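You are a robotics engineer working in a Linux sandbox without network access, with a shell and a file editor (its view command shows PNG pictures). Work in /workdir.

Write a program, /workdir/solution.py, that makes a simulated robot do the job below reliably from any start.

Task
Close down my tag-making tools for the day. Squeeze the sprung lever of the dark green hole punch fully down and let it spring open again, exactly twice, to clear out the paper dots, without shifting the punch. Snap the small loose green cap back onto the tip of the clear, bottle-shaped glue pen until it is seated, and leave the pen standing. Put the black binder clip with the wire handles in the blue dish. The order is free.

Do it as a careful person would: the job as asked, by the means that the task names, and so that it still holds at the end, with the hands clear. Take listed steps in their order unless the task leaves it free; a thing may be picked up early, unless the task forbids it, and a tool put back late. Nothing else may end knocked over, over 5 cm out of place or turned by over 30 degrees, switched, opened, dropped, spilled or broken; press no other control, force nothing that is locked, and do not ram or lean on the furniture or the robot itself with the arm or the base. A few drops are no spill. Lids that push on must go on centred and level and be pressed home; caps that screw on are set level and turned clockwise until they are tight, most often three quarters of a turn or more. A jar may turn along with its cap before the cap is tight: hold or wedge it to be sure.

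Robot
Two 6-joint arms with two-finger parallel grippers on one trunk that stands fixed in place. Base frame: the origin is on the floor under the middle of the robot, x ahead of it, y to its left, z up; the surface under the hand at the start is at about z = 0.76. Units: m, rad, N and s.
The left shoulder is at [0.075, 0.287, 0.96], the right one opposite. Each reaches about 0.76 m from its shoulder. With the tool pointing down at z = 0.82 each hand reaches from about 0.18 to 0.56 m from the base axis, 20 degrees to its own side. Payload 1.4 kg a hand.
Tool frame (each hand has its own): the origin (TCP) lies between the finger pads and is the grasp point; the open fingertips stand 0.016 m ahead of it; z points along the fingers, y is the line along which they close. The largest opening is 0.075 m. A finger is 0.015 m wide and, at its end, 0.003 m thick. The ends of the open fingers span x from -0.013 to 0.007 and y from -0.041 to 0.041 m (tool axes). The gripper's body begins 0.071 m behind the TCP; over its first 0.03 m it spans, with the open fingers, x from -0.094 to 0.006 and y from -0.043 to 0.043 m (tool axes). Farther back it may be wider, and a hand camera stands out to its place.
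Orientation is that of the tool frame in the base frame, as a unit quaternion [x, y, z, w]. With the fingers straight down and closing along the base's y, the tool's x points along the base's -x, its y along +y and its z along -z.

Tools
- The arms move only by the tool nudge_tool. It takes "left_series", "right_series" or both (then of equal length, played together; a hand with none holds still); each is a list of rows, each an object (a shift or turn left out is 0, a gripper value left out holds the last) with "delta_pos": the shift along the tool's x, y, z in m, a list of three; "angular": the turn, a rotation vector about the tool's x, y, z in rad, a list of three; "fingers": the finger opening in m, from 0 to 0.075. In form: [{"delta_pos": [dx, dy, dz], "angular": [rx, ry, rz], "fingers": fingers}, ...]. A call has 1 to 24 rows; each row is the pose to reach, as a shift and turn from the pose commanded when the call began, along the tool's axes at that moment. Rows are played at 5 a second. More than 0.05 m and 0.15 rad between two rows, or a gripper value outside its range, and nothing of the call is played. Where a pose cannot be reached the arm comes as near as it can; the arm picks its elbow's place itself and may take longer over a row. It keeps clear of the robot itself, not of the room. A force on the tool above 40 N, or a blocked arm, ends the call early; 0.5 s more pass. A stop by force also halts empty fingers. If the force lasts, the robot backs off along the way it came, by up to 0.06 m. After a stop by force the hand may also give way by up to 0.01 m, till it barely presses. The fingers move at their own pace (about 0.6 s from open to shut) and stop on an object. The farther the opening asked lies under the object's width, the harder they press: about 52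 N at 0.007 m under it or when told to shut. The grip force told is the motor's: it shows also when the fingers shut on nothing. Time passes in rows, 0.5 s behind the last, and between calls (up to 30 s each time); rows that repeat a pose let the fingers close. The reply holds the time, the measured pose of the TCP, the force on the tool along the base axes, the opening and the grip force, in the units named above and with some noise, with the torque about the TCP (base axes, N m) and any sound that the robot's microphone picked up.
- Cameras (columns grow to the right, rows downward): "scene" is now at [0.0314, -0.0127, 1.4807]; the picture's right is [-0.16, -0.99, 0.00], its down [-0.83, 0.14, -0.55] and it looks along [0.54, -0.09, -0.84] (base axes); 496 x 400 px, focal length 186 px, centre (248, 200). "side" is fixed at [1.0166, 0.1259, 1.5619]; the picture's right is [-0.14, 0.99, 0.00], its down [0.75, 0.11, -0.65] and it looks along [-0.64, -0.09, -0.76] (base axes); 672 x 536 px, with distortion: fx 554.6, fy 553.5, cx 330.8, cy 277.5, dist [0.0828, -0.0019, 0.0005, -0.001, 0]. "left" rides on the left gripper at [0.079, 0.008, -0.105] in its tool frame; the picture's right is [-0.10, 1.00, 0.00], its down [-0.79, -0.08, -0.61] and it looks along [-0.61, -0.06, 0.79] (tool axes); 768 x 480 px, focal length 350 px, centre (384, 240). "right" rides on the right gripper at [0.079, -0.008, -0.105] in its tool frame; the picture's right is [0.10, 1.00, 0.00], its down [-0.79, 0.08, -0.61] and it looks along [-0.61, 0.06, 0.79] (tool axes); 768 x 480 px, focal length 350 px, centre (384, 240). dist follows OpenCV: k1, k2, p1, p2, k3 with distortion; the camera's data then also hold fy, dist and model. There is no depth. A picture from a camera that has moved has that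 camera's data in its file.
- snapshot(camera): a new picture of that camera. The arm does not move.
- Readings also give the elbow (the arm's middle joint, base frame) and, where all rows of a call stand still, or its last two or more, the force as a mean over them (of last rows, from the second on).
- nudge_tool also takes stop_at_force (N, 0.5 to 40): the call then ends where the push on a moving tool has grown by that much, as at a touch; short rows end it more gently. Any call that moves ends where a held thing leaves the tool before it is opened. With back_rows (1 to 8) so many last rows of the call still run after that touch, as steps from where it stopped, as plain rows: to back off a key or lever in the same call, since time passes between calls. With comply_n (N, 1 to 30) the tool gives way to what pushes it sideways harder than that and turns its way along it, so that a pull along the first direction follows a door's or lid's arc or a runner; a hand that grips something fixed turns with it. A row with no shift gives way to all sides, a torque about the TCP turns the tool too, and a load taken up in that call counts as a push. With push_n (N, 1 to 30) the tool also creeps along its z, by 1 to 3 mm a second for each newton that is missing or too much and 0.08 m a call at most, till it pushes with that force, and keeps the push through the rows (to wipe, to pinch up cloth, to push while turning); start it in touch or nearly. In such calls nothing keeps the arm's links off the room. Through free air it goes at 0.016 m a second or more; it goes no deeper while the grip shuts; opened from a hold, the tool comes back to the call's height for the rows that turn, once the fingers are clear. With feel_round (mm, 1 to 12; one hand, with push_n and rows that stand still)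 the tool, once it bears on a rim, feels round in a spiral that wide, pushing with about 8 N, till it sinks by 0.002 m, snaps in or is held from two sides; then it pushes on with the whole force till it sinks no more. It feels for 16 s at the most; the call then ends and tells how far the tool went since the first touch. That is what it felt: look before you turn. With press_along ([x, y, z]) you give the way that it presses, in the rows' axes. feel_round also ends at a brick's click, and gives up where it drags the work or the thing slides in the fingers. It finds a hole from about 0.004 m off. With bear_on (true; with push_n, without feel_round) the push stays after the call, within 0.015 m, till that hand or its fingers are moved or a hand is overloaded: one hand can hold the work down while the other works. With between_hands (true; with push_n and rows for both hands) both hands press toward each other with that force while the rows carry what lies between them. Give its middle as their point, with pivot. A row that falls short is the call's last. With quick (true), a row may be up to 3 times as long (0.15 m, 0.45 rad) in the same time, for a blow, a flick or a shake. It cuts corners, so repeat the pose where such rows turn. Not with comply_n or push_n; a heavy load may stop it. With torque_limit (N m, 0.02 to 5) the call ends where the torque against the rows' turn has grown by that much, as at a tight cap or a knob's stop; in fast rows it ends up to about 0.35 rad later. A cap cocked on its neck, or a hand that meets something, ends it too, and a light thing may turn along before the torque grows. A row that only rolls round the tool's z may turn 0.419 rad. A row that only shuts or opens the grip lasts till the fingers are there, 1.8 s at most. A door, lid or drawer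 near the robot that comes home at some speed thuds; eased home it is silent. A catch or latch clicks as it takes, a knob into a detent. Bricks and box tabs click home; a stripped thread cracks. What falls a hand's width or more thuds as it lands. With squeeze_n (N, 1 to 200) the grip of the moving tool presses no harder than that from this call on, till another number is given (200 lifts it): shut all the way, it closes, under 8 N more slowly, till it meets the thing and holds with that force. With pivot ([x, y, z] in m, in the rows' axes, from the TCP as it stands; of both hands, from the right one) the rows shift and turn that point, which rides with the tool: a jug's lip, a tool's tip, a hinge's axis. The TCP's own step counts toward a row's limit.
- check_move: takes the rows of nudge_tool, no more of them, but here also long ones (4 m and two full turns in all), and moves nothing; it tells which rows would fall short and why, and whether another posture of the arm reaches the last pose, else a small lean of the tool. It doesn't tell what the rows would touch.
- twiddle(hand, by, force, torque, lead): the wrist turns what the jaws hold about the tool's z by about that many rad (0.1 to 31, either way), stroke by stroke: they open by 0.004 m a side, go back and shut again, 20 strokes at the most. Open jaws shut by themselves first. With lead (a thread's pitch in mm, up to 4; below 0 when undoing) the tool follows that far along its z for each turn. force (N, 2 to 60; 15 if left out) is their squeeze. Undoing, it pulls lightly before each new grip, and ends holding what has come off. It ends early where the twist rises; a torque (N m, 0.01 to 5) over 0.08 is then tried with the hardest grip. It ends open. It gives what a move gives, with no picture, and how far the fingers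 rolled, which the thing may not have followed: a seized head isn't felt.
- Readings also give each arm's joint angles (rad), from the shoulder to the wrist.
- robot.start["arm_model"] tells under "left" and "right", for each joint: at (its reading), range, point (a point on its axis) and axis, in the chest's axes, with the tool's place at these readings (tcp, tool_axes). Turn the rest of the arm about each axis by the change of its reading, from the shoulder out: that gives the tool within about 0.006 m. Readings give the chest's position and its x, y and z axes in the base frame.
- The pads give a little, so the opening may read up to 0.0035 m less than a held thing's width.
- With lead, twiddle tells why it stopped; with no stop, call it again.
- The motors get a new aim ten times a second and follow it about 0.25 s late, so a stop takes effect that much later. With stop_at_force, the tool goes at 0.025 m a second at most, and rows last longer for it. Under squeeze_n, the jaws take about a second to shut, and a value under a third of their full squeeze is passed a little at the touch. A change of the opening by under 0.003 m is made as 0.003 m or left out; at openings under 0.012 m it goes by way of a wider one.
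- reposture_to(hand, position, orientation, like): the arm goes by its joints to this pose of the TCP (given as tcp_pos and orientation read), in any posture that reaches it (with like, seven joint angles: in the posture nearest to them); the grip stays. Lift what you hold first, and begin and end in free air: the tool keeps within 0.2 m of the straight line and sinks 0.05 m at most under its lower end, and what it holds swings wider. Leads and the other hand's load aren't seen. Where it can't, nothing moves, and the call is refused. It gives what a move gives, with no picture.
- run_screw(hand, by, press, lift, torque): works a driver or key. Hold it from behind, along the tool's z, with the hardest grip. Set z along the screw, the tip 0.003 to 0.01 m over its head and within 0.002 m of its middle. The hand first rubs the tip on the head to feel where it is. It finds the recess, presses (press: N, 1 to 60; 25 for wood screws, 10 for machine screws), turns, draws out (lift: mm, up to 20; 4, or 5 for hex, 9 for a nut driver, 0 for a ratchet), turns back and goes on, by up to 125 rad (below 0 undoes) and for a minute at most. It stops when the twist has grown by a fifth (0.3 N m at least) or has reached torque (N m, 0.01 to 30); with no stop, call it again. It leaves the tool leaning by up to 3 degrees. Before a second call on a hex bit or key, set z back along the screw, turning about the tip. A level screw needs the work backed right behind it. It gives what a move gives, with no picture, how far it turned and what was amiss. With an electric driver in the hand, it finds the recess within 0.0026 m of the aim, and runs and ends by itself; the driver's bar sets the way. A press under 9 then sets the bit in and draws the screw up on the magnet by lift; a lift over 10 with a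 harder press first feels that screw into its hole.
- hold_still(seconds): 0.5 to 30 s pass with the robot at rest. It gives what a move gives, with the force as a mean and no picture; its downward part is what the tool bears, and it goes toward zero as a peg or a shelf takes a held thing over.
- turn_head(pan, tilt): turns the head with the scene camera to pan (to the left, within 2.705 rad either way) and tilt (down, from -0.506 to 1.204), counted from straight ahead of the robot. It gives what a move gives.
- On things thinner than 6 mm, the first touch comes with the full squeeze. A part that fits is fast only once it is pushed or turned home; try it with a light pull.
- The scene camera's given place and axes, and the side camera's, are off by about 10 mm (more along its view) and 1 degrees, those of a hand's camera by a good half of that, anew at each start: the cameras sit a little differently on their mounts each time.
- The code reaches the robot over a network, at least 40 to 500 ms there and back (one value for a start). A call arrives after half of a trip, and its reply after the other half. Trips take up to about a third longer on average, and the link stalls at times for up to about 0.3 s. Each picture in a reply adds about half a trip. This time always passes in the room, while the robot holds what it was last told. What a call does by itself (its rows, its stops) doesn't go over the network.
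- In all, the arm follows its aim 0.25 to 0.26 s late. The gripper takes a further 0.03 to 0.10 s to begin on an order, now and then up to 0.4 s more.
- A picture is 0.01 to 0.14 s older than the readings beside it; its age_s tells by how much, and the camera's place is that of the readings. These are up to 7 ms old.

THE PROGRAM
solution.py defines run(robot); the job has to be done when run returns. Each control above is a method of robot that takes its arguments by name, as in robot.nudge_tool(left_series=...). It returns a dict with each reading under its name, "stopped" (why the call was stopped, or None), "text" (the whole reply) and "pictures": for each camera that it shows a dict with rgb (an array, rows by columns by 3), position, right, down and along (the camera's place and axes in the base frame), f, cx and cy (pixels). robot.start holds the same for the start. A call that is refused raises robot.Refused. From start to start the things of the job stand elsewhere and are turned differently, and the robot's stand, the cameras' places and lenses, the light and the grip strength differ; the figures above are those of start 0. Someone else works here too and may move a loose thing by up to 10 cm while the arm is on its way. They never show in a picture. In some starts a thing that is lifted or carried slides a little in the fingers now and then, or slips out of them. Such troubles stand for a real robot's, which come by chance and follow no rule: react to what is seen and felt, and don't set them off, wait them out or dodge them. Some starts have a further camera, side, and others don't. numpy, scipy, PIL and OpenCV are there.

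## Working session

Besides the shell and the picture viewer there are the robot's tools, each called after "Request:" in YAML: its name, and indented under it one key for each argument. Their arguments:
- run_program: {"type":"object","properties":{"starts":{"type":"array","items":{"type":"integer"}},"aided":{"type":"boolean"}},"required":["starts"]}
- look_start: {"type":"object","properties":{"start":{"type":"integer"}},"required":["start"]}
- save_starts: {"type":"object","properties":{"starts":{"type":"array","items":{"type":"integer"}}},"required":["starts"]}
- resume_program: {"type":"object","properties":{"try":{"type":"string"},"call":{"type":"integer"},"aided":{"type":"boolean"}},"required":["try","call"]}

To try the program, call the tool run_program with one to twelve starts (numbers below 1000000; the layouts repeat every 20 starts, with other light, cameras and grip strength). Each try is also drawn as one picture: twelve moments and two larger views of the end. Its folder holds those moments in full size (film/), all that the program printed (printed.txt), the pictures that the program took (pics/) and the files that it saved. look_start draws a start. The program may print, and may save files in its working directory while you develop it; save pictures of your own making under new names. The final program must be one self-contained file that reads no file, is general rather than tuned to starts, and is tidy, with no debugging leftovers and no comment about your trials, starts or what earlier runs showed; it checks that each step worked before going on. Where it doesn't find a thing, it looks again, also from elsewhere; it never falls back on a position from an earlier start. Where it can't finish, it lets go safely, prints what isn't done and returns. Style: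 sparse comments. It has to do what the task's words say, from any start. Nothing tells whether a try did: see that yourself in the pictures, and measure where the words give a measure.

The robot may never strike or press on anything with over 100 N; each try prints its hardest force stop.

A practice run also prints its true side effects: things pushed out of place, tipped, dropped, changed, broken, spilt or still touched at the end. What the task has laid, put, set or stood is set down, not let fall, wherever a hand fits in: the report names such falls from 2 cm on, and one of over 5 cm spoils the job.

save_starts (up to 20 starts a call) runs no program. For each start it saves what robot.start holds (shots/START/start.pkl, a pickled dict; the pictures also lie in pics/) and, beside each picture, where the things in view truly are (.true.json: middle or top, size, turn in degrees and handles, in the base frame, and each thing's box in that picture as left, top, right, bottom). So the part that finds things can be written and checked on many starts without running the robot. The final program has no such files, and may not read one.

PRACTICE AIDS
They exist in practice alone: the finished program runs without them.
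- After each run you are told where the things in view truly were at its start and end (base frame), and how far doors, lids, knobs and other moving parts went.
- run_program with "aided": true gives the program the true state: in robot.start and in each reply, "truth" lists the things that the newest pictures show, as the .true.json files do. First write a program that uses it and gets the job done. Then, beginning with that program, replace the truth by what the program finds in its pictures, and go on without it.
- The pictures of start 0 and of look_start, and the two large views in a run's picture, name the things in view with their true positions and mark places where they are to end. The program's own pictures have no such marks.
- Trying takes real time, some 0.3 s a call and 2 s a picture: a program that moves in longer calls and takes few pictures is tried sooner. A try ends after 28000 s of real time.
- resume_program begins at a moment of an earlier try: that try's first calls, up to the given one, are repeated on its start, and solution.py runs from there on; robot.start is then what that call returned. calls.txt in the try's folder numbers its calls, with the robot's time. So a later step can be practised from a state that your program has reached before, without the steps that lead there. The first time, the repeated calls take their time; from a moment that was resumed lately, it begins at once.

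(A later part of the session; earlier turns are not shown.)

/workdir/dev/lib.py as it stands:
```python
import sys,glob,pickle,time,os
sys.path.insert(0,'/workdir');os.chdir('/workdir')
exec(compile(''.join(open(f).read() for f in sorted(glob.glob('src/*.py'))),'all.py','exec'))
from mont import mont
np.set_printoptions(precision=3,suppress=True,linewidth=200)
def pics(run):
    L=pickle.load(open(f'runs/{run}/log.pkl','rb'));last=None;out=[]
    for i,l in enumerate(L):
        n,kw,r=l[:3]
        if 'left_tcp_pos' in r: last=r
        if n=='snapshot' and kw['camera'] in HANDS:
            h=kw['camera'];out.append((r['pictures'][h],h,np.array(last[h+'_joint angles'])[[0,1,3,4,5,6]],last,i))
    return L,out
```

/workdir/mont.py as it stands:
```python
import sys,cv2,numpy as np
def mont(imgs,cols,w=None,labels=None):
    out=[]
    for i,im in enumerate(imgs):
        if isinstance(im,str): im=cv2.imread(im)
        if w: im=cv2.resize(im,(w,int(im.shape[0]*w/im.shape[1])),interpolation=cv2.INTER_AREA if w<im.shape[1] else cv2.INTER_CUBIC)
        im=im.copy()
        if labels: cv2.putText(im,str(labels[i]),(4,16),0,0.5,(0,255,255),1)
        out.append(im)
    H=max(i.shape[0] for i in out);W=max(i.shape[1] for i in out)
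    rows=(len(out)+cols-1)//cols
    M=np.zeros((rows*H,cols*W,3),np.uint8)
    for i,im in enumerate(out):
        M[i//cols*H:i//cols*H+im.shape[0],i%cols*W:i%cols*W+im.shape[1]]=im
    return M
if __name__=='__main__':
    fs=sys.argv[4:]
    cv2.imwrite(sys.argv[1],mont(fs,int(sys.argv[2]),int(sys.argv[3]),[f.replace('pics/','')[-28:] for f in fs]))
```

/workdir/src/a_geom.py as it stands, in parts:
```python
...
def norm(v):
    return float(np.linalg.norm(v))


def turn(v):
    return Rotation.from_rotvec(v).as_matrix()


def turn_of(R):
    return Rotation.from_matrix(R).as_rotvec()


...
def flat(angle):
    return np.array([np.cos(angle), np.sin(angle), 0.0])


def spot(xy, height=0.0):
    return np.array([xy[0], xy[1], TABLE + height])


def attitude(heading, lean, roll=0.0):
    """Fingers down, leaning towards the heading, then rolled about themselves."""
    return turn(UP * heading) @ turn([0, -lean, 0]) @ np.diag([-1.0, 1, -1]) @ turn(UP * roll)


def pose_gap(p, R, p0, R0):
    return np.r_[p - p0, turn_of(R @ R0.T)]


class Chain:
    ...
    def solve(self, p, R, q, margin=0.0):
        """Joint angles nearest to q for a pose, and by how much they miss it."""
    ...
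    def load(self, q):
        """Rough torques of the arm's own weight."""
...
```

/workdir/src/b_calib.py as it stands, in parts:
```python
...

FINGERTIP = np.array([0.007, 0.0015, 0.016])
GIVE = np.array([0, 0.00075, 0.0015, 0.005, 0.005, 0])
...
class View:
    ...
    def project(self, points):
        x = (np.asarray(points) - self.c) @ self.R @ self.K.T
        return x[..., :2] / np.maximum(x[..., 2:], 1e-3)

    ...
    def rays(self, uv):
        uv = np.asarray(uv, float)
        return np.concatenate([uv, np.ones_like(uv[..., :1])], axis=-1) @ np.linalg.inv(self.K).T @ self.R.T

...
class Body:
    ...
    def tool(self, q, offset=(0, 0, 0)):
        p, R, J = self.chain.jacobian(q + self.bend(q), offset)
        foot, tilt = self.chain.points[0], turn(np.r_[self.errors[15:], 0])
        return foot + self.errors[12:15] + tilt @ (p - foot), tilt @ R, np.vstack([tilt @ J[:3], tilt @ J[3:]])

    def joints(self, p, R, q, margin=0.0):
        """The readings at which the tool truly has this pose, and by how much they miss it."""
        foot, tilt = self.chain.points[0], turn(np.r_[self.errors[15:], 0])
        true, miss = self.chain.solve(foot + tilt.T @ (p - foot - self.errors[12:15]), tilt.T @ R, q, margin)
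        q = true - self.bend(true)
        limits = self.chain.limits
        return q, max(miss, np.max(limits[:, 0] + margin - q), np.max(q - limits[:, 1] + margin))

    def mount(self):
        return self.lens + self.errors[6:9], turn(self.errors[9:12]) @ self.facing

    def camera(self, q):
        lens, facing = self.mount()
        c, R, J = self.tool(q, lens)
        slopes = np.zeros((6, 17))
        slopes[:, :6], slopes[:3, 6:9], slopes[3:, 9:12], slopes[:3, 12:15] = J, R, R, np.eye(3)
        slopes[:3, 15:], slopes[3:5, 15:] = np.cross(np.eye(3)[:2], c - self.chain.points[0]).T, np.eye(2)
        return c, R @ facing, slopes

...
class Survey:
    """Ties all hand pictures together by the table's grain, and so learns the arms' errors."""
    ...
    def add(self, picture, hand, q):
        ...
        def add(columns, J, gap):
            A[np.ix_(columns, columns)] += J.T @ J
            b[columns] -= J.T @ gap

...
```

```bash
cd /workdir; sed -i 's/FINGERTIP = np.array(\[0.007, 0.0015, 0.016\])/FINGERTIP = np.array([0.0069, 0.0015, 0.0149])/' src/b_calib.py; cd dev; cat >> lib.py <<'E'
def ortho(v,o,ax,ay,x0,x1,y0,y1,res=0.0001,grid=0.005):
    """picture resampled on the plane o+x*ax+y*ay, y upward"""
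    xs=np.arange(x0,x1,res);ys=np.arange(y1,y0,-res)
    P=np.array(o)+xs[None,:,None]*ax+ys[:,None,None]*ay
    uv=v.project(P).astype(np.float32)
    im=cv2.remap(v.rgb[...,::-1].copy(),uv[...,0],uv[...,1],cv2.INTER_CUBIC)
    im=(255*(im/255.)**0.7).astype(np.uint8);ov=im.copy()
    for x in np.arange(np.ceil(x0/grid),x1/grid): cv2.line(ov,(int((x*grid-x0)/res),0),(int((x*grid-x0)/res),len(ys)),(0,0,255) if x==0 else (255,255,0),1)
    for y in np.arange(np.ceil(y0/grid),y1/grid): cv2.line(ov,(0,int((y1-y*grid)/res)),(len(xs),int((y1-y*grid)/res)),(0,0,255) if y==0 else (255,255,0),1)
    return cv2.addWeighted(im,0.6,ov,0.4,0)
def tri(vs,uvs):
    A=np.zeros((3,3));b=np.zeros(3)
    for v,uv in zip(vs,uvs):
        d=v.rays(uv);d/=norm(d);M=np.eye(3)-np.outer(d,d);A+=M;b+=M@v.c
    return np.linalg.solve(A,b)
E
cat > t4.py <<'E'
from lib import *
S=pickle.load(open('runs/003_start0/S.pkl','rb'))
for run in('005_start0','002_start0'):
    L,P=pics(run)
    for p,h,q,last,i in P:
        v=S.add(p,h,q);v.last=last;print(len(S.views)-1,h,i,v.links,(pose_gap(v.c,v.R,*S.bodies[h].camera(v.q)[:2])*1000).round(1))
pickle.dump(S,open('runs/003_start0/S2.pkl','wb'))
E
cat > t5.py <<'E'
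from lib import *
S=pickle.load(open('runs/003_start0/S2.pkl','rb'));V=S.views
def toolof(v):
    l,f=S.bodies[v.hand].mount();R=v.R@f.T;return v.c-R@l,R
def blob(v,p):
    m=(v.colour[...,0]<-0.35);lab,n=ndimage.label(m);uv=v.project(p);c=np.array(ndimage.center_of_mass(m,lab,range(1,n+1)))[:,::-1]
    return c[np.argmin(np.linalg.norm(c-uv,axis=1))]
cap=tri([V[52],V[53]],[blob(V[i],[0.481,-0.014,0.769]) for i in(52,53)]);print('cap',cap.round(4))
print('tool at grip',toolof(V[56])[0].round(4))
out=[]
for a,b in((56,57),(58,59),(60,61)):
    p,R=toolof(V[a]);out.append(ortho(V[b],p,R[:,0],-R[:,2],-0.04,0.03,-0.025,0.03,0.00014))
for i in(52,54,53):
    v=V[i];d=cap-v.c;d[2]=0;d/=norm(d);out.append(ortho(v,spot(cap),np.cross(d,UP),UP,-0.0175,0.0175,-0.005,0.0225,0.00007,0.002))
cv2.imwrite('v/a.png',mont(out,3))
E
export OMP_NUM_THREADS=1 OPENBLAS_NUM_THREADS=1; python3 t4.py; python3 t5.py
```

```text
52 left 12 4 [-0.3 -0.2 -0.2  0.6  0.8 -2. ]
53 right 15 4 [ 0.  -0.9 -0.2 -0.9  1.1 -3.5]
54 left 21 4 [-0.5 -0.5 -0.1  0.3  0.3 -2.3]
55 right 22 4 [ 0.  -1.  -0.1 -0.5  1.4 -2.7]
56 left 24 4 [-0.5 -0.5 -0.1  0.5  0.9 -1.5]
57 right 25 4 [-0.  -0.9 -0.1 -0.7  1.4 -2.9]
58 left 27 4 [-0.2  0.1  0.1  0.6  0.9 -0.6]
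59 right 28 4 [ 0.1 -0.7 -0.2 -0.2  1.5 -2.8]
60 left 40 4 [-0.3 -0.6  0.2 -0.1  0.2 -0.8]
61 right 41 4 [ 0.3 -0.4  0.1  0.7 -0.5 -2. ]
62 left 2 4 [ 0.1  0.3 -0.2 -0.3 -0.2 -2.4]
63 right 5 4 [-0.5  0.3 -0.4 -0.2 -0.8  3.2]
64 right 7 4 [ 0.1  0.2 -0.1 -0.2  0.7  2.3]
65 right 9 4 [-0.6 -0.2 -0.2 -1.6  0.2  4.2]
66 left 13 4 [ 0.4  1.1  0.2 -0.8 -1.5  2.7]
67 left 15 4 [ 0.5  0.5 -0.3  0.2 -0.7  2.8]
68 left 17 0 [0. 0. 0. 0. 0. 0.]
69 left 19 4 [-7.7  5.3 -2.6  6.   7.8  6.7]
70 left 21 4 [ 0.9 -1.3  0.1  0.3 -0.4 -2.9]
71 left 23 4 [-1.4  2.1  4.3  3.8  4.1  1.1]
72 left 25 4 [-0.3  0.5 -0.   0.1  0.   0. ]
73 left 27 4 [ 1.4 -0.4 -0.4 -0.4  0.5  1.4]
74 left 29 4 [-0.4 -0.9 -0.3 -0.  -1.5 -3.3]
75 left 31 4 [ 0.7 -1.2  1.   1.1 -0.8 -0.4]
cap [ 0.485 -0.021  0.767]
tool at grip [ 0.477 -0.008  0.78 ]
```

View /workdir/v/a.png

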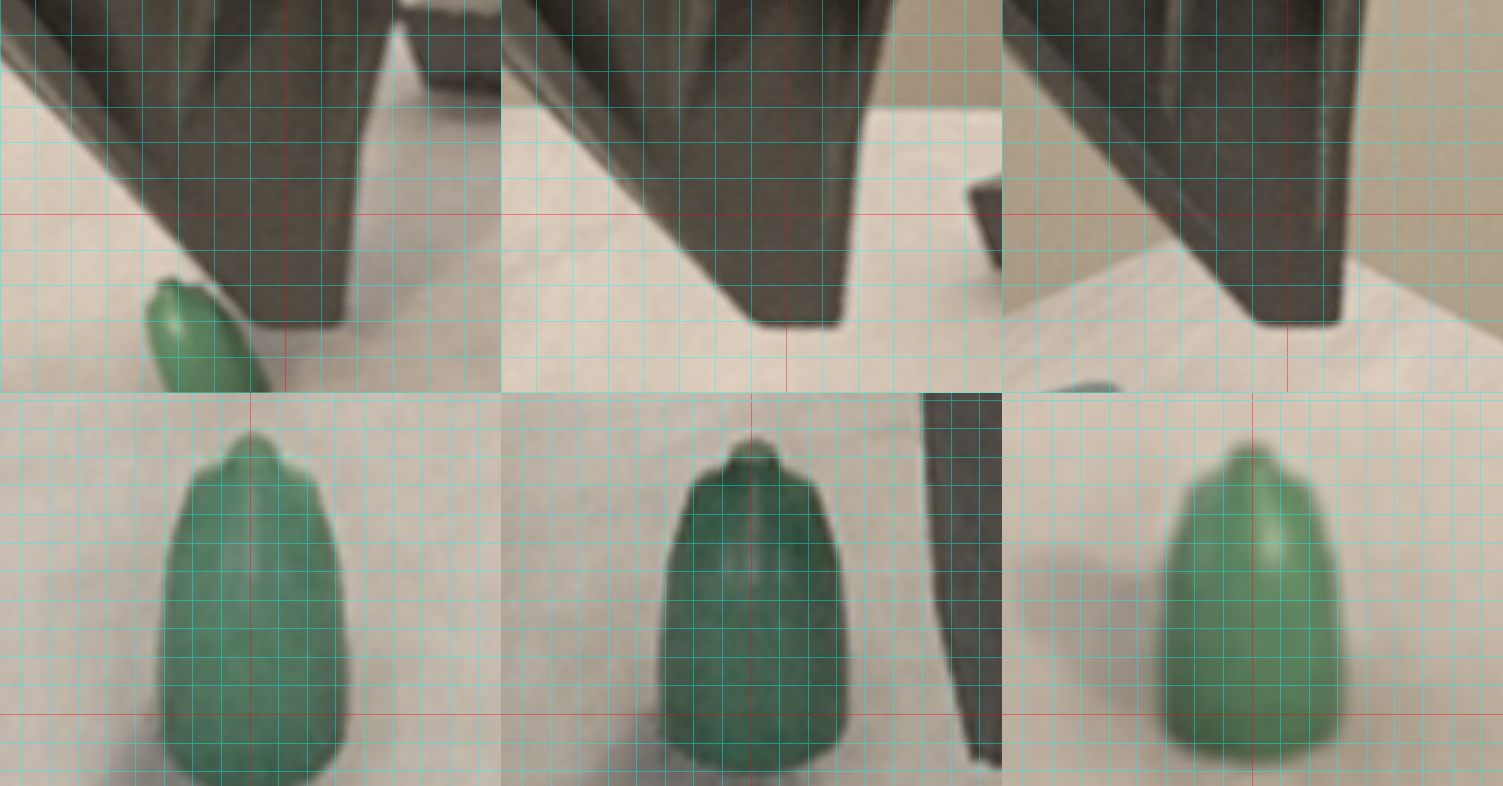

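```bash
cd /workdir/dev; cat > t6.py <<'E'
from lib import *
S=pickle.load(open('runs/003_start0/S2.pkl','rb'));V=S.views
pen=tri([V[60],V[61]],[(220+176/400*330,40+(891-702)/400*330),(220+(584-400)/400*330,40+(829-702)/400*330)]);print(pen.round(4))
out=[]
for i in(60,61,74,70):
    v=V[i];d=pen-v.c;d[2]=0;d/=norm(d);out.append(ortho(v,spot(pen),np.cross(d,UP),UP,-0.025,0.025,-0.01,0.12,0.000145,0.005));print(i,v.c-pen)
cv2.imwrite('v/a.png',mont(out,4))
E
export OMP_NUM_THREADS=1 OPENBLAS_NUM_THREADS=1; python3 t6.py
```

```text
[ 0.385 -0.067  0.874]
60 [-0.073  0.105  0.09 ]
61 [-0.145 -0.168  0.068]
74 [-0.112  0.134  0.145]
70 [-0.032  0.216  0.088]
```

View /workdir/v/a.png

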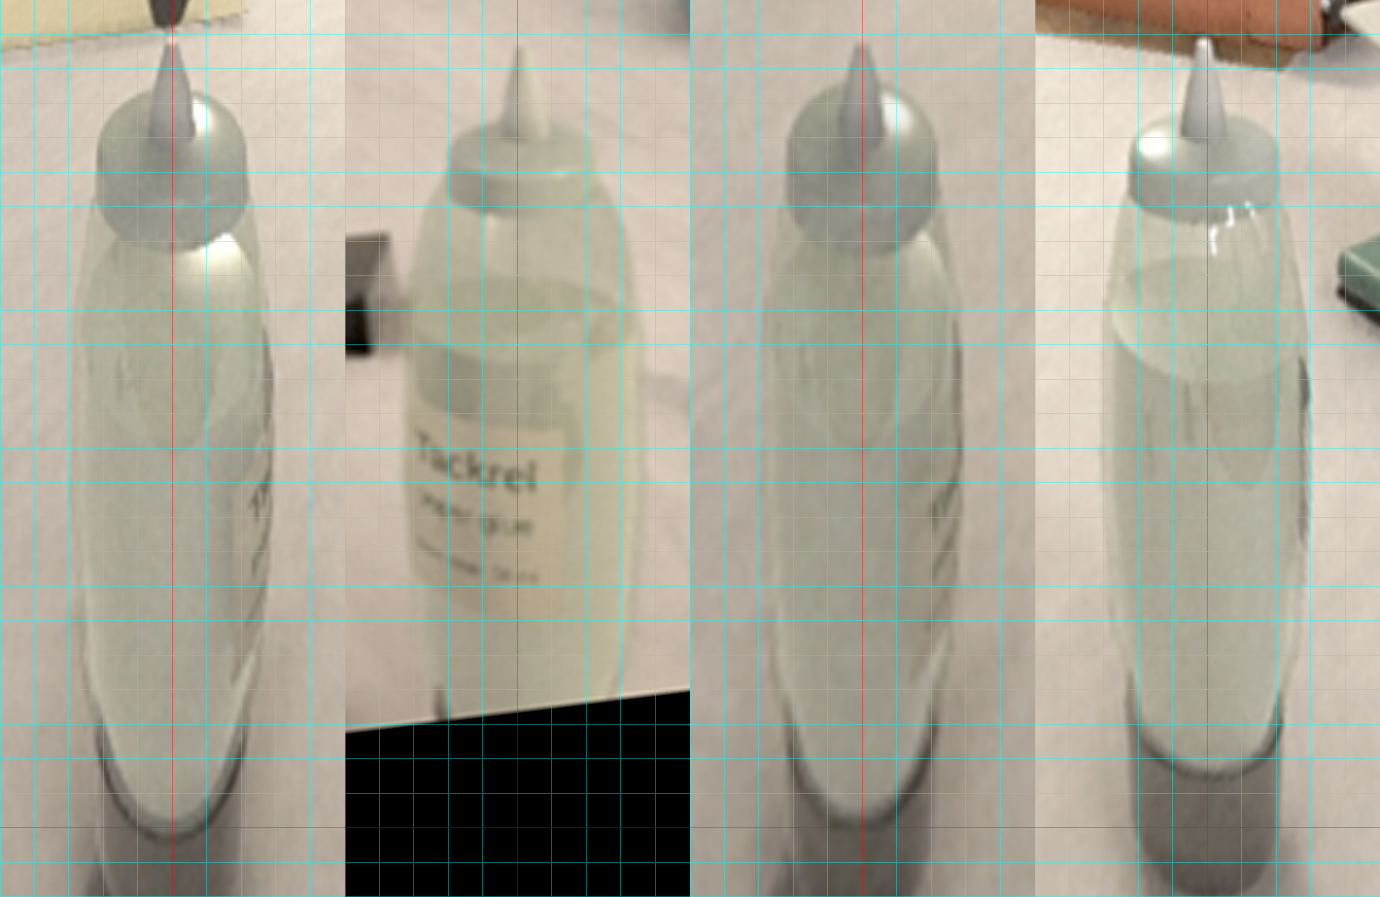

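```bash
cd /workdir; python3 - <<'E'
import pickle
L=pickle.load(open('runs/002_start0/log.pkl','rb'))
for i in(16,20,22):
    print(L[i][2]['stopped'],[x for x in L[i][2]['text'].split('\n') if not x.startswith(('t:','left_','right_','chest','head'))], [k for k in L[i][2] if not k.startswith(('left_','right_'))])
E
cat > src/d_arm.py <<'E'
# ---------------------------------------------------------------- motion

GAINS = np.array([80.0, 77.0, 80.0, 19.5, 10.0, 10.0])
LAG = np.array([0.004, 0.011, 0.006, 0.003, 0.004, 0.004])
OPEN = 0.075


class Arm:
    """Moves one arm by true poses."""

    def __init__(self, rig, hand):
        self.rig, self.hand = rig, hand
        self.body = rig.survey.bodies[hand]
        self.chain = self.body.chain
        self.foot = self.chain.points[0]
        self.aim = self.q()

    def read(self, name):
        return self.rig.state[f"{self.hand}_{name}"]

    def q(self):
        rough = np.array(self.read("joint angles"))[self.chain.used]
        R = Rotation.from_quat(self.read("orientation")).as_matrix()
        return self.chain.solve(np.array(self.read("tcp_pos")), R, rough, -0.1)[0]

    def pose(self, point=(0, 0, 0)):
        return self.body.tool(self.q(), point)[:2]

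    def heading(self, p):
        return np.arctan2(p[1] - self.foot[1], p[0] - self.foot[0])

    def distance(self, p):
        return norm(p[:2] - self.foot[:2])

    def reaches(self, p, R, margin=0.06):
        return self.body.joints(p, R, self.chain.zero, margin)[1] < 5e-4

    def play(self, aims, fingers=None, **options):
        """Plays a list of joint aims as rows."""
        for first in range(0, len(aims), 24):
            p0, R0 = self.chain.pose(self.aim)
            rows = []
            for q in aims[first:first + 24]:
                p, R = self.chain.pose(q)
                rows.append({"delta_pos": (R0.T @ (p - p0)).tolist(), "angular": turn_of(R0.T @ R).tolist()})
                if fingers is not None:
                    rows[-1]["fingers"] = float(fingers)
            reply = self.rig.call("nudge_tool", **{self.hand + "_series": rows}, **options)
            self.aim = q
            if reply["stopped"]:
                self.aim = self.q()
                return reply["stopped"]
        return None

    def glide(self, goals, pace=0.035, hold=1, **options):
        """Goes through joint aims, in rows no longer than the pace."""
        aims, low, high = [self.aim], self.chain.limits[:, 0] + 0.01, self.chain.limits[:, 1] - 0.01
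        for goal in goals:
            start, goal = aims[-1], np.clip(goal, low, high)
            gap = pose_gap(*self.chain.pose(goal), *self.chain.pose(start))
            count = int(np.ceil(max(norm(gap[:3]) / pace, norm(gap[3:]) / 0.11, np.abs(goal - start).max() / 0.16, 1)))
            aims += [start + (goal - start) * (i + 1) / count for i in range(count)]
        return self.play(aims[1:] + [aims[-1]] * hold, **options)

    def line(self, p, R, q):
        """Joint angles along the straight line from the pose at q."""
        p0, R0, _ = self.body.tool(q)
        swing = turn_of(R @ R0.T)
        count = int(np.ceil(max(norm(p - p0) / 0.032, norm(swing) / 0.1, 1)))
        path = []
        for t in np.arange(1, count + 1) / count:
            q = self.body.joints(p0 + t * (p - p0), turn(t * swing) @ R0, q, 0.02)[0]
            path.append(q)
        return path

    def move(self, *poses, **options):
        path = [self.q()]
        for p, R in poses:
            path += self.line(p, R, path[-1])
        aims = [q + LAG * np.clip((q - before) / 0.006, -1, 1) for before, q in zip(path, path[1:])]
        stopped = self.glide(aims, **options)
        q = self.q()
        if not stopped and np.abs((self.aim - q) / LAG).max() > 8:
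            self.aim = q
        return stopped

    def fingers(self, width, **options):
        self.play([self.aim] * 3, fingers=width, **options)
        return self.read("width")

    def settle(self, p, R, point=(0, 0, 0), within=0.0006, tries=10):
        """Brings a point of the tool to p in spite of the joints' friction."""
        for n in range(tries + 1):
            q = self.q()
            now, R0, J = self.body.tool(q, point)
            gap = pose_gap(p, R, now, R0)
            if n == tries or (norm(gap[:3]) < within * (1 + n / tries) and norm(gap[3:]) < 0.025):
                return gap[:3]
            weight = 1 / np.repeat([0.0003, 0.02], 3)
            A = J * weight[:, None]
            step = np.linalg.solve(A.T @ A + np.diag(1 / np.array([10, 10, 2, 10, 10, 5]) ** 2 * 1e6), A.T @ (gap * weight))
            lead = self.aim - q
            moving = np.abs(step) * np.linalg.norm(J[:3], axis=0) > 0.00025
            ahead = np.where(lead * np.sign(step) > 0.5 * LAG, lead, 0.7 * LAG * np.sign(step))
            self.glide([np.where(moving, q + step + ahead, q + 0.7 * lead)])

    def bearing(self, q, force, point):
        """The aim at which the arm, standing at q, presses a point of the tool down with this force."""
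        return q - force * self.body.tool(q, point)[2][2] / GAINS


class Rig:
    """The robot, its two arms and all that its cameras have seen."""

    def __init__(self, robot):
        self.robot, self.state = robot, robot.start
        self.survey = Survey(robot.start)
        self.arms = {hand: Arm(self, hand) for hand in HANDS}
        self.heard = ""

    def call(self, name, **arguments):
        reply = getattr(self.robot, name)(**arguments)
        if "left_tcp_pos" in reply:
            self.state = reply
        return reply

    def look(self, arm):
        picture = self.call("snapshot", camera=arm.hand)["pictures"][arm.hand]
        view = self.survey.add(picture, arm.hand, arm.q())
        view.width = arm.read("width")
        return view


E
cat > dev/rec.py <<'E'


# ---- development wrapper
import pickle as _pk, time as _time, traceback as _tb
np.set_printoptions(precision=4, suppress=True, linewidth=200)
_LOG = []
def note(*a):
    with open('notes.txt', 'a') as f: print(f'[{len(_LOG)-1}]', *a, file=f)
def extra(r): return [x for x in r['text'].split('\n') if not x.startswith(('t:', 'left_', 'right_', 'chest', 'head', 'left joints', 'right joints', 'taken'))]
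class _Rec:
    def __init__(s, r): s.r = r; s.start = r.start; s.Refused = r.Refused; _LOG.append(('start', {}, r.start))
    def __getattr__(s, n):
        def f(**kw):
            r = getattr(s.r, n)(**kw); _LOG.append((n, kw, r))
            if extra(r): note('REPLY', extra(r))
            return r
        return f
_run = run
def run(robot):
    try: _run(_Rec(robot))
    except Exception: note(_tb.format_exc()); print('CRASH', _tb.format_exc()[-300:])
    finally: _pk.dump(_LOG, open('log.pkl', 'wb'))
E
cd dev; python3 - <<'E'
from lib import *
S=pickle.load(open('runs/003_start0/S2.pkl','rb'))
open('dev/err0.py','w').write('ERR='+repr({h:S.bodies[h].errors.round(6).tolist() for h in HANDS})+'\n')
V=S.views
def blob(v,p):
    m=(v.colour[...,0]<-0.35);lab,n=ndimage.label(m);uv=v.project(p);c=np.array(ndimage.center_of_mass(m,lab,range(1,n+1)))[:,::-1]
    return c[np.argmin(np.linalg.norm(c-uv,axis=1))]
print(tri([V[52],V[53]],[blob(V[i],[0.481,-0.014,0.769]) for i in(52,53)]).tolist(),tri([V[60],V[61]],[(220+176/400*330,40+(891-702)/400*330),(220+(584-400)/400*330,40+(829-702)/400*330)]).tolist())
E
```

```text
None ['left hand out of reach, approached as far as the arm can: row 2 (row 2: joint 4 at its end (1 is at the shoulder); short by 0.005 m and 0.0 rad)', "left joints allow a turn about the tool's z of: [0.175, -0.175]"] ['stopped', 'text', 't', 'left hand out of reach, approached as far as the arm can', "left joints allow a turn about the tool's z of", 'chest position', 'chest axes', 'head pan, tilt', 'truth', 'pictures']
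None ["left joints allow a turn about the tool's z of: [1.92, -2.269]"] ['stopped', 'text', 't', "left joints allow a turn about the tool's z of", 'chest position', 'chest axes', 'head pan, tilt', 'truth', 'pictures']
None ["left joints allow a turn about the tool's z of: [2.094, -1.92]"] ['stopped', 'text', 't', "left joints allow a turn about the tool's z of", 'chest position', 'chest axes', 'head pan, tilt', 'truth', 'pictures']
[0.4851034818510587, -0.021011786480319733, 0.766566859049205] [0.3844844330572753, -0.06735419095054855, 0.8737637513063908]
```

```bash
cd /workdir; sed -i 's/            if reply\["stopped"\]:/            if reply["stopped"] or "out of reach" in reply["text"]:/; s/                return reply\["stopped"\]/                return reply["stopped"] or "out of reach"/' src/d_arm.py
cat > dev/exp5.py <<'E'
def run(robot):
    rig=Rig(robot)
    for h in HANDS: rig.survey.bodies[h].errors=np.array(ERR[h])
    A,O=rig.arms['left'],rig.arms['right']
    snap=lambda *c:[rig.call('snapshot',camera=x.hand) for x in c]
    def watch(a,c,az,el,dist):
        R=attitude(az,np.pi/2-el-0.4);d=flat(az)*np.cos(el)-UP*np.sin(el)
        a.move((c-d*dist-R@[0.079,0,-0.105],R))
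    cap=np.array([0.4851,-0.0210,0.76]);pen=np.array([0.3845,-0.0674,0.76])
    O.move(([0.25,-0.3,0.98],attitude(0,0.3)))
    lean=0.45;R=attitude(A.heading(cap),lean)
    tip=np.array([0.003,0,0.0158])
    g=cap+UP*0.0042-R@tip
    A.move((g+UP*0.13,R),fingers=0.035);A.move((g+UP*0.03,R));note(A.settle(g+UP*0.03,R)*1000)
    O.move(([0.42,-0.2,0.93],attitude(1.2,0.6)));watch(O,cap+UP*0.02,1.25,0.42,0.25)
    A.move((g+UP*0.003,R),pace=0.01);note(A.settle(g,R)*1000);snap(A,O)
    note(A.fingers(0.0),A.read('grasp_force'));snap(A,O)
    p,R1=A.pose();rel=R1.T@(cap-p);note('rel',rel)
    A.move((g+UP*0.03,R));snap(A,O)
    O.move(([0.36,-0.24,0.93],attitude(1.0,0.6)))
    A.move((g+UP*0.13,R))
    R=turn(UP*(A.heading(pen)-A.heading(cap)))@R1
    t=pen+UP*0.117
    A.move((t-R@rel+UP*0.006,R));note(A.settle(t,R,rel)*1000)
    watch(O,pen+UP*0.10,0.85,0.3,0.24);snap(A,O)
    for z in(0.111,0.106,0.103):
        note(z,A.settle(pen+UP*z,R,rel,tries=3)*1000,A.read('force'))
    snap(A,O)
    q0=A.body.joints(pen+UP*0.101-R@rel,R,A.q())[0]
    lead=np.array([0,LAG[1],0,0,0,0])
    for F in(2,4,6,8,10,13,16,19,22,25,28,20,12,5,0):
        A.glide([A.bearing(q0,F,rel)+lead])
        note(F,((A.pose(rel)[0]-pen)*1000).round(1),A.read('force'),A.read('width'),((A.q()-q0)*1000).round(1))
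        if F in(10,28): snap(A,O)
    A.fingers(0.035);snap(A,O)
    p,R=A.pose();A.move((p+UP*0.04,R));snap(A,O)
E
cat > build.sh <<'E'
#!/bin/bash
cd /workdir; cat src/*.py "$@" > solution.py; python3 -m py_compile solution.py
E
chmod +x build.sh; ./build.sh dev/err0.py dev/exp5.py dev/rec.py
cat > sheet.py <<'E'
import glob,cv2,sys
from mont import mont
run=sys.argv[1];y0,y1,x0,x1,cols,w=map(int,sys.argv[2].split(','))
fs=[f for f in sorted(glob.glob(f'runs/{run}/pics/*.png')) if '000_' not in f]
if len(sys.argv)>3: fs=eval('fs['+sys.argv[3]+']')
cv2.imwrite('v/a.png',mont([cv2.imread(f)[y0:y1,x0:x1] for f in fs],cols,w,[f.split('/')[-1][:-4] for f in fs]))
E
```

```text
(no output)
```

Request:
run_program:
  starts: [0]
  aided: true

```text
start 0: the program ran to its end; ended at 86 s after 77 calls; force stops 0; side effects: none; picture: runs/007_start0/film.png
truly, at the start (base frame, m): punch lever middle [0.333, -0.191, 0.81], turned to -0.0 degrees (shut 0.0, open 22.0); glue pen middle [0.382, -0.062, 0.817], turned -58.0 degrees; binder clip middle [0.433, 0.09, 0.768], turned 45.0 degrees; blue sorting dish middle [0.722, 0.173, 0.776], turned -109.0 degrees; one-hole punch middle [0.322, -0.18, 0.78], turned -135.0 degrees; cap of the glue pen middle [0.481, -0.014, 0.769], turned -135.0 degrees; stapler arm middle [0.461, -0.359, 0.774], turned to -0.0 degrees (shut 0.0, open 7.0); staple magazine middle [0.444, -0.373, 0.774], turned to -0.0 degrees (shut 0.0, open 4.0); rose-gold stapler middle [0.437, -0.382, 0.774], turned -32.0 degrees; cream hang card with a checked header middle [0.582, -0.235, 0.762], turned -130.0 degrees; brown kraft card middle [0.475, -0.388, 0.76], turned -101.0 degrees; plain white card middle [0.608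, -0.244, 0.76], turned -142.0 degrees; aged tan card middle [0.547, -0.356, 0.761], turned -180.0 degrees; strip of tape backing middle [0.555, -0.381, 0.762], its own corners [[0.557, -0.366, 0.763], [0.546, -0.392, 0.762], [0.552, -0.396, 0.762], [0.564, -0.368, 0.763]], 100% lying open; blue side tab of the game carton middle [0.662, -0.139, 0.772], turned to -0.0 degrees (shut -5.0, open 150.0); windmill postage stamp middle [0.658, -0.266, 0.762], turned -131.0 degrees
truly, at the end (base frame, m): punch lever middle [0.333, -0.191, 0.81], turned to -0.0 degrees (shut 0.0, open 22.0); glue pen middle [0.384, -0.065, 0.817], turned -59.0 degrees; binder clip middle [0.433, 0.09, 0.768], turned 45.0 degrees; blue sorting dish middle [0.722, 0.173, 0.776], turned -109.0 degrees; cap of the glue pen middle [0.384, -0.065, 0.87], turned -156.0 degrees; one-hole punch middle [0.322, -0.18, 0.78], turned -135.0 degrees; stapler arm middle [0.461, -0.359, 0.774], turned to -0.0 degrees (shut 0.0, open 7.0); staple magazine middle [0.444, -0.373, 0.774], turned to -0.0 degrees (shut 0.0, open 4.0); cream hang card with a checked header middle [0.582, -0.235, 0.762], turned -130.0 degrees; rose-gold stapler middle [0.437, -0.382, 0.774], turned -32.0 degrees; blue side tab of the game carton middle [0.662, -0.139, 0.772], turned to -0.0 degrees (shut -5.0, open 150.0); plain white card middle [0.608, -0.244, 0.76], turned -142.0 degrees; brown kraft card middle [0.475, -0.388, 0.76], turned -101.0 degrees; barcode flap of the game carton middle [0.701, -0.061, 0.772], turned to -0.0 degrees (shut -5.0, open 150.0); aged tan card middle [0.547, -0.356, 0.761], turned -180.0 degrees; strip of tape backing middle [0.555, -0.381, 0.762], its own corners [[0.557, -0.366, 0.763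], [0.546, -0.392, 0.762], [0.552, -0.396, 0.762], [0.564, -0.368, 0.763]], 100% lying open
truly, parts that move: punch lever turns from 0 (shut) to 22 (open) degrees: -0 at the start, -0 to -0 on the way, -0 at the end; stapler arm turns from 0 (shut) to 7 (open) degrees: -0 at the start, -0 to -0 on the way, -0 at the end; staple magazine turns from 0 (shut) to 4 (open) degrees: -0 at the start, -0 to -0 on the way, -0 at the end; blue side tab of the game carton turns from -5 (shut) to 150 (open) degrees: -0 at the start, -0 to -0 on the way, -0 at the end; narrow dust flap of the white box turns from 155 (shut) to 0 (open) degrees: -0 at the start, -0 to -0 on the way, -0 at the end; barcode flap of the game carton turns from -5 (shut) to 150 (open) degrees: -0 at the start, -0 to -0 on the way, -0 at the end
```

```bash
cd /workdir; R=006_start0; cat runs/$R/notes.txt; python3 sheet.py $R 80,270,290,460,6,280
```

```text
cat: runs/006_start0/notes.txt: No such file or directory
Traceback (most recent call last):
  File "/workdir/sheet.py", line 6, in <module>
    cv2.imwrite('v/a.png',mont([cv2.imread(f)[y0:y1,x0:x1] for f in fs],cols,w,[f.split('/')[-1][:-4] for f in fs]))
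                          ~~~~^^^^^^^^^^^^^^^^^^^^^^^^^^^^^^^^^^^^^^^^^^^^^^^^^^^^^^^^^^^^^^^^^^^^^^^^^^^^^^^^^^^^^
  File "/workdir/mont.py", line 10, in mont
    H=max(i.shape[0] for i in out);W=max(i.shape[1] for i in out)
ValueError: max() iterable argument is empty
```

View /workdir/v/a.png

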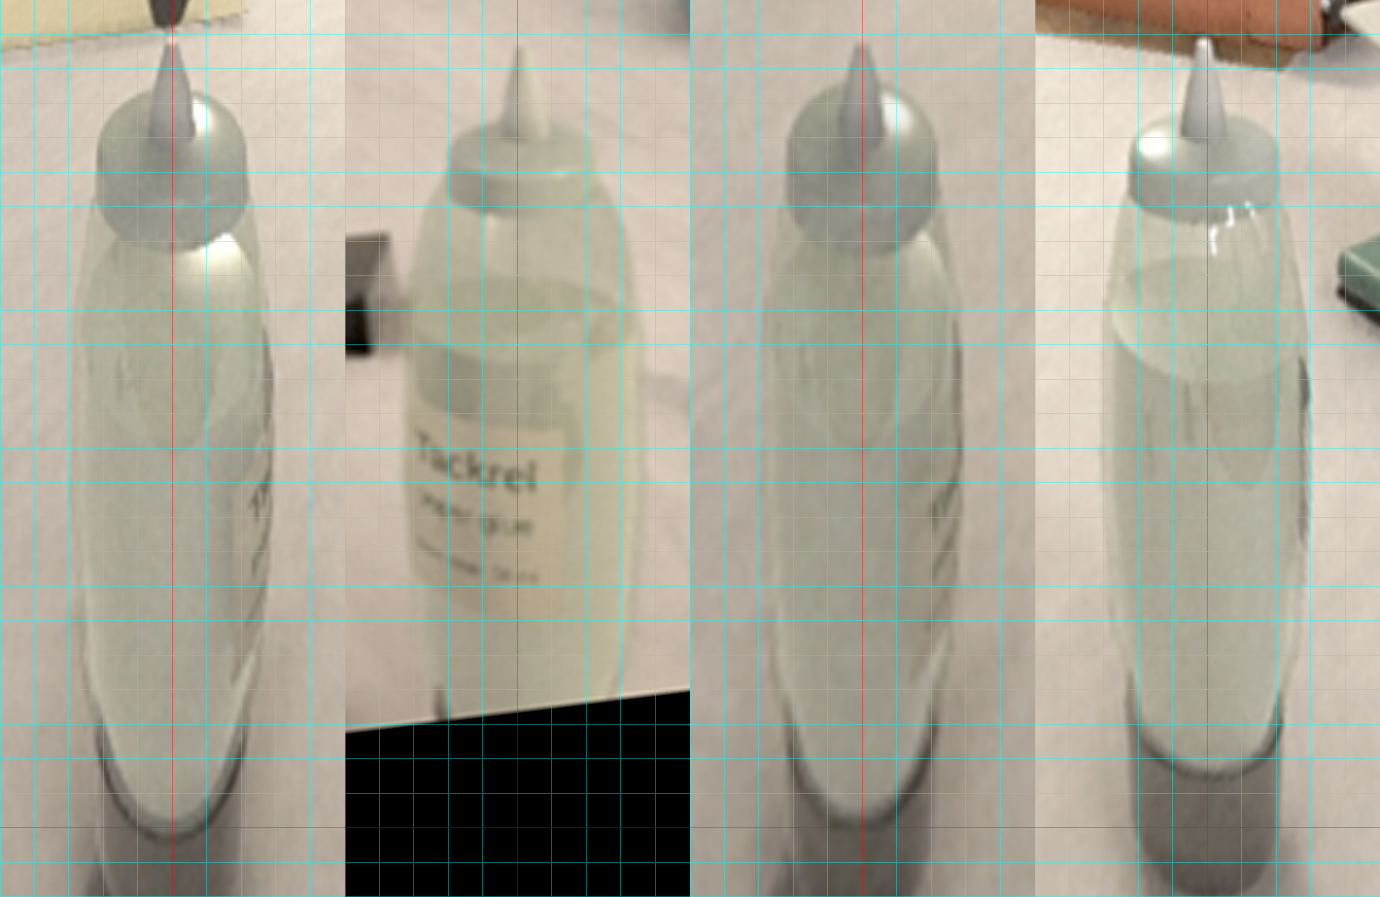

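```bash
cd /workdir; cat runs/007_start0/notes.txt; python3 sheet.py 007_start0 80,270,290,460,6,280; ls src dev; wc -l src/*
```

```text
[12] [0.5631 0.8086 0.4955]
[22] [-0.0362 -0.0266  0.1149]
[25] 0.0112 52.0
[27] rel [ 0.0049 -0.0002  0.0194]
[38] [0.031  0.281  0.2144]
[44] 0.111 [0.0155 0.2167 1.3502] [-2.1, 2.3, -1.1]
[47] 0.106 [-0.5771  0.7978 -1.0418] [0.0, 0.4, 1.6]
[50] 0.103 [-0.0362  0.2386  0.2766] [-0.1, -1.0, -1.2]
[53] 2 [  4.2  -4.9 100.7] [-1.6, 1.8, 4.0] 0.0109 [  0.9   9.6  -9.8 -16.9   1.8   0.1]
[54] 4 [  4.   -4.2 100.6] [3.6, -4.4, 6.7] 0.0109 [  0.3   7.5  -5.4 -19.1   1.6  -0.5]
[55] 6 [  3.5  -3.8 100. ] [2.3, -1.2, 8.4] 0.0109 [ -0.1   9.   -6.8 -15.3   0.    0.3]
[56] REPLY ['heard: snap']
[56] 8 [ 1.8 -1.3 98.7] [-1.8, 3.1, 8.6] 0.0106 [  0.2   5.3   2.3 -12.9   3.1   0. ]
[57] 10 [ 1.2 -1.  98.4] [-1.3, 0.3, 11.7] 0.0106 [ 0.2  7.  -0.2 -8.4  1.2 -1.5]
[60] 13 [ 1.2 -1.  98. ] [-3.1, 3.9, 12.6] 0.0106 [  1.2   6.5   2.6 -11.6   4.1  -1.1]
[61] 16 [ 1.5 -0.9 97.7] [0.2, 1.8, 16.5] 0.0106 [  0.7   7.1   2.9 -12.5   4.   -1.6]
[62] 19 [ 1.8 -1.1 96.9] [-1.9, 2.0, 19.4] 0.0106 [  0.   11.   -1.2 -10.6   2.9  -2. ]
[63] 22 [ 1.7 -0.5 94.8] [-1.6, 1.1, 23.5] 0.0106 [  0.5  10.3   9.1 -20.8   5.8  -1.4]
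[64] 25 [ 1.1 -0.3 91.2] [-1.6, 1.4, 24.9] 0.0106 [ -0.1  18.7   7.8 -20.6   2.1  -3. ]
[65] 28 [ 1.7 -0.9 89.1] [-0.5, 0.5, 26.5] 0.0106 [ -0.1  24.3   7.2 -25.5   2.   -3. ]
[68] 20 [ 4.4 -5.9 96.7] [-2.0, 2.0, 19.2] 0.0106 [  1.3  12.2   4.  -38.6  -0.5  -1.7]
[69] 12 [ 4.6 -7.4 98.3] [1.9, -1.2, 12.2] 0.0106 [  2.3  10.9   1.4 -39.8  -2.1  -0.4]
[70] 5 [ 5.1 -7.  99.4] [-0.6, 1.0, 5.9] 0.0106 [  0.1   9.    0.3 -38.   -4.    1.7]
[71] 0 [  4.9  -6.9 100. ] [-0.1, -0.4, -0.1] 0.0106 [ -0.8   8.2  -1.  -34.8  -7.    1.4]
dev:
ba.py
ba2.py
base.py
ctl.py
err0.py
exp1.py
exp2.py
exp3.py
exp4.py
exp5.py
kfit.py
lib.py
o1
o2
plane.py
reach.py
rec.py
stiff.py
stiff2.py
t1.py
t2.py
t3.py
t4.py
t5.py
t6.py
tips.py

src:
a_geom.py
b_calib.py
d_arm.py
  110 src/a_geom.py
  295 src/b_calib.py
  133 src/d_arm.py
  538 total
```

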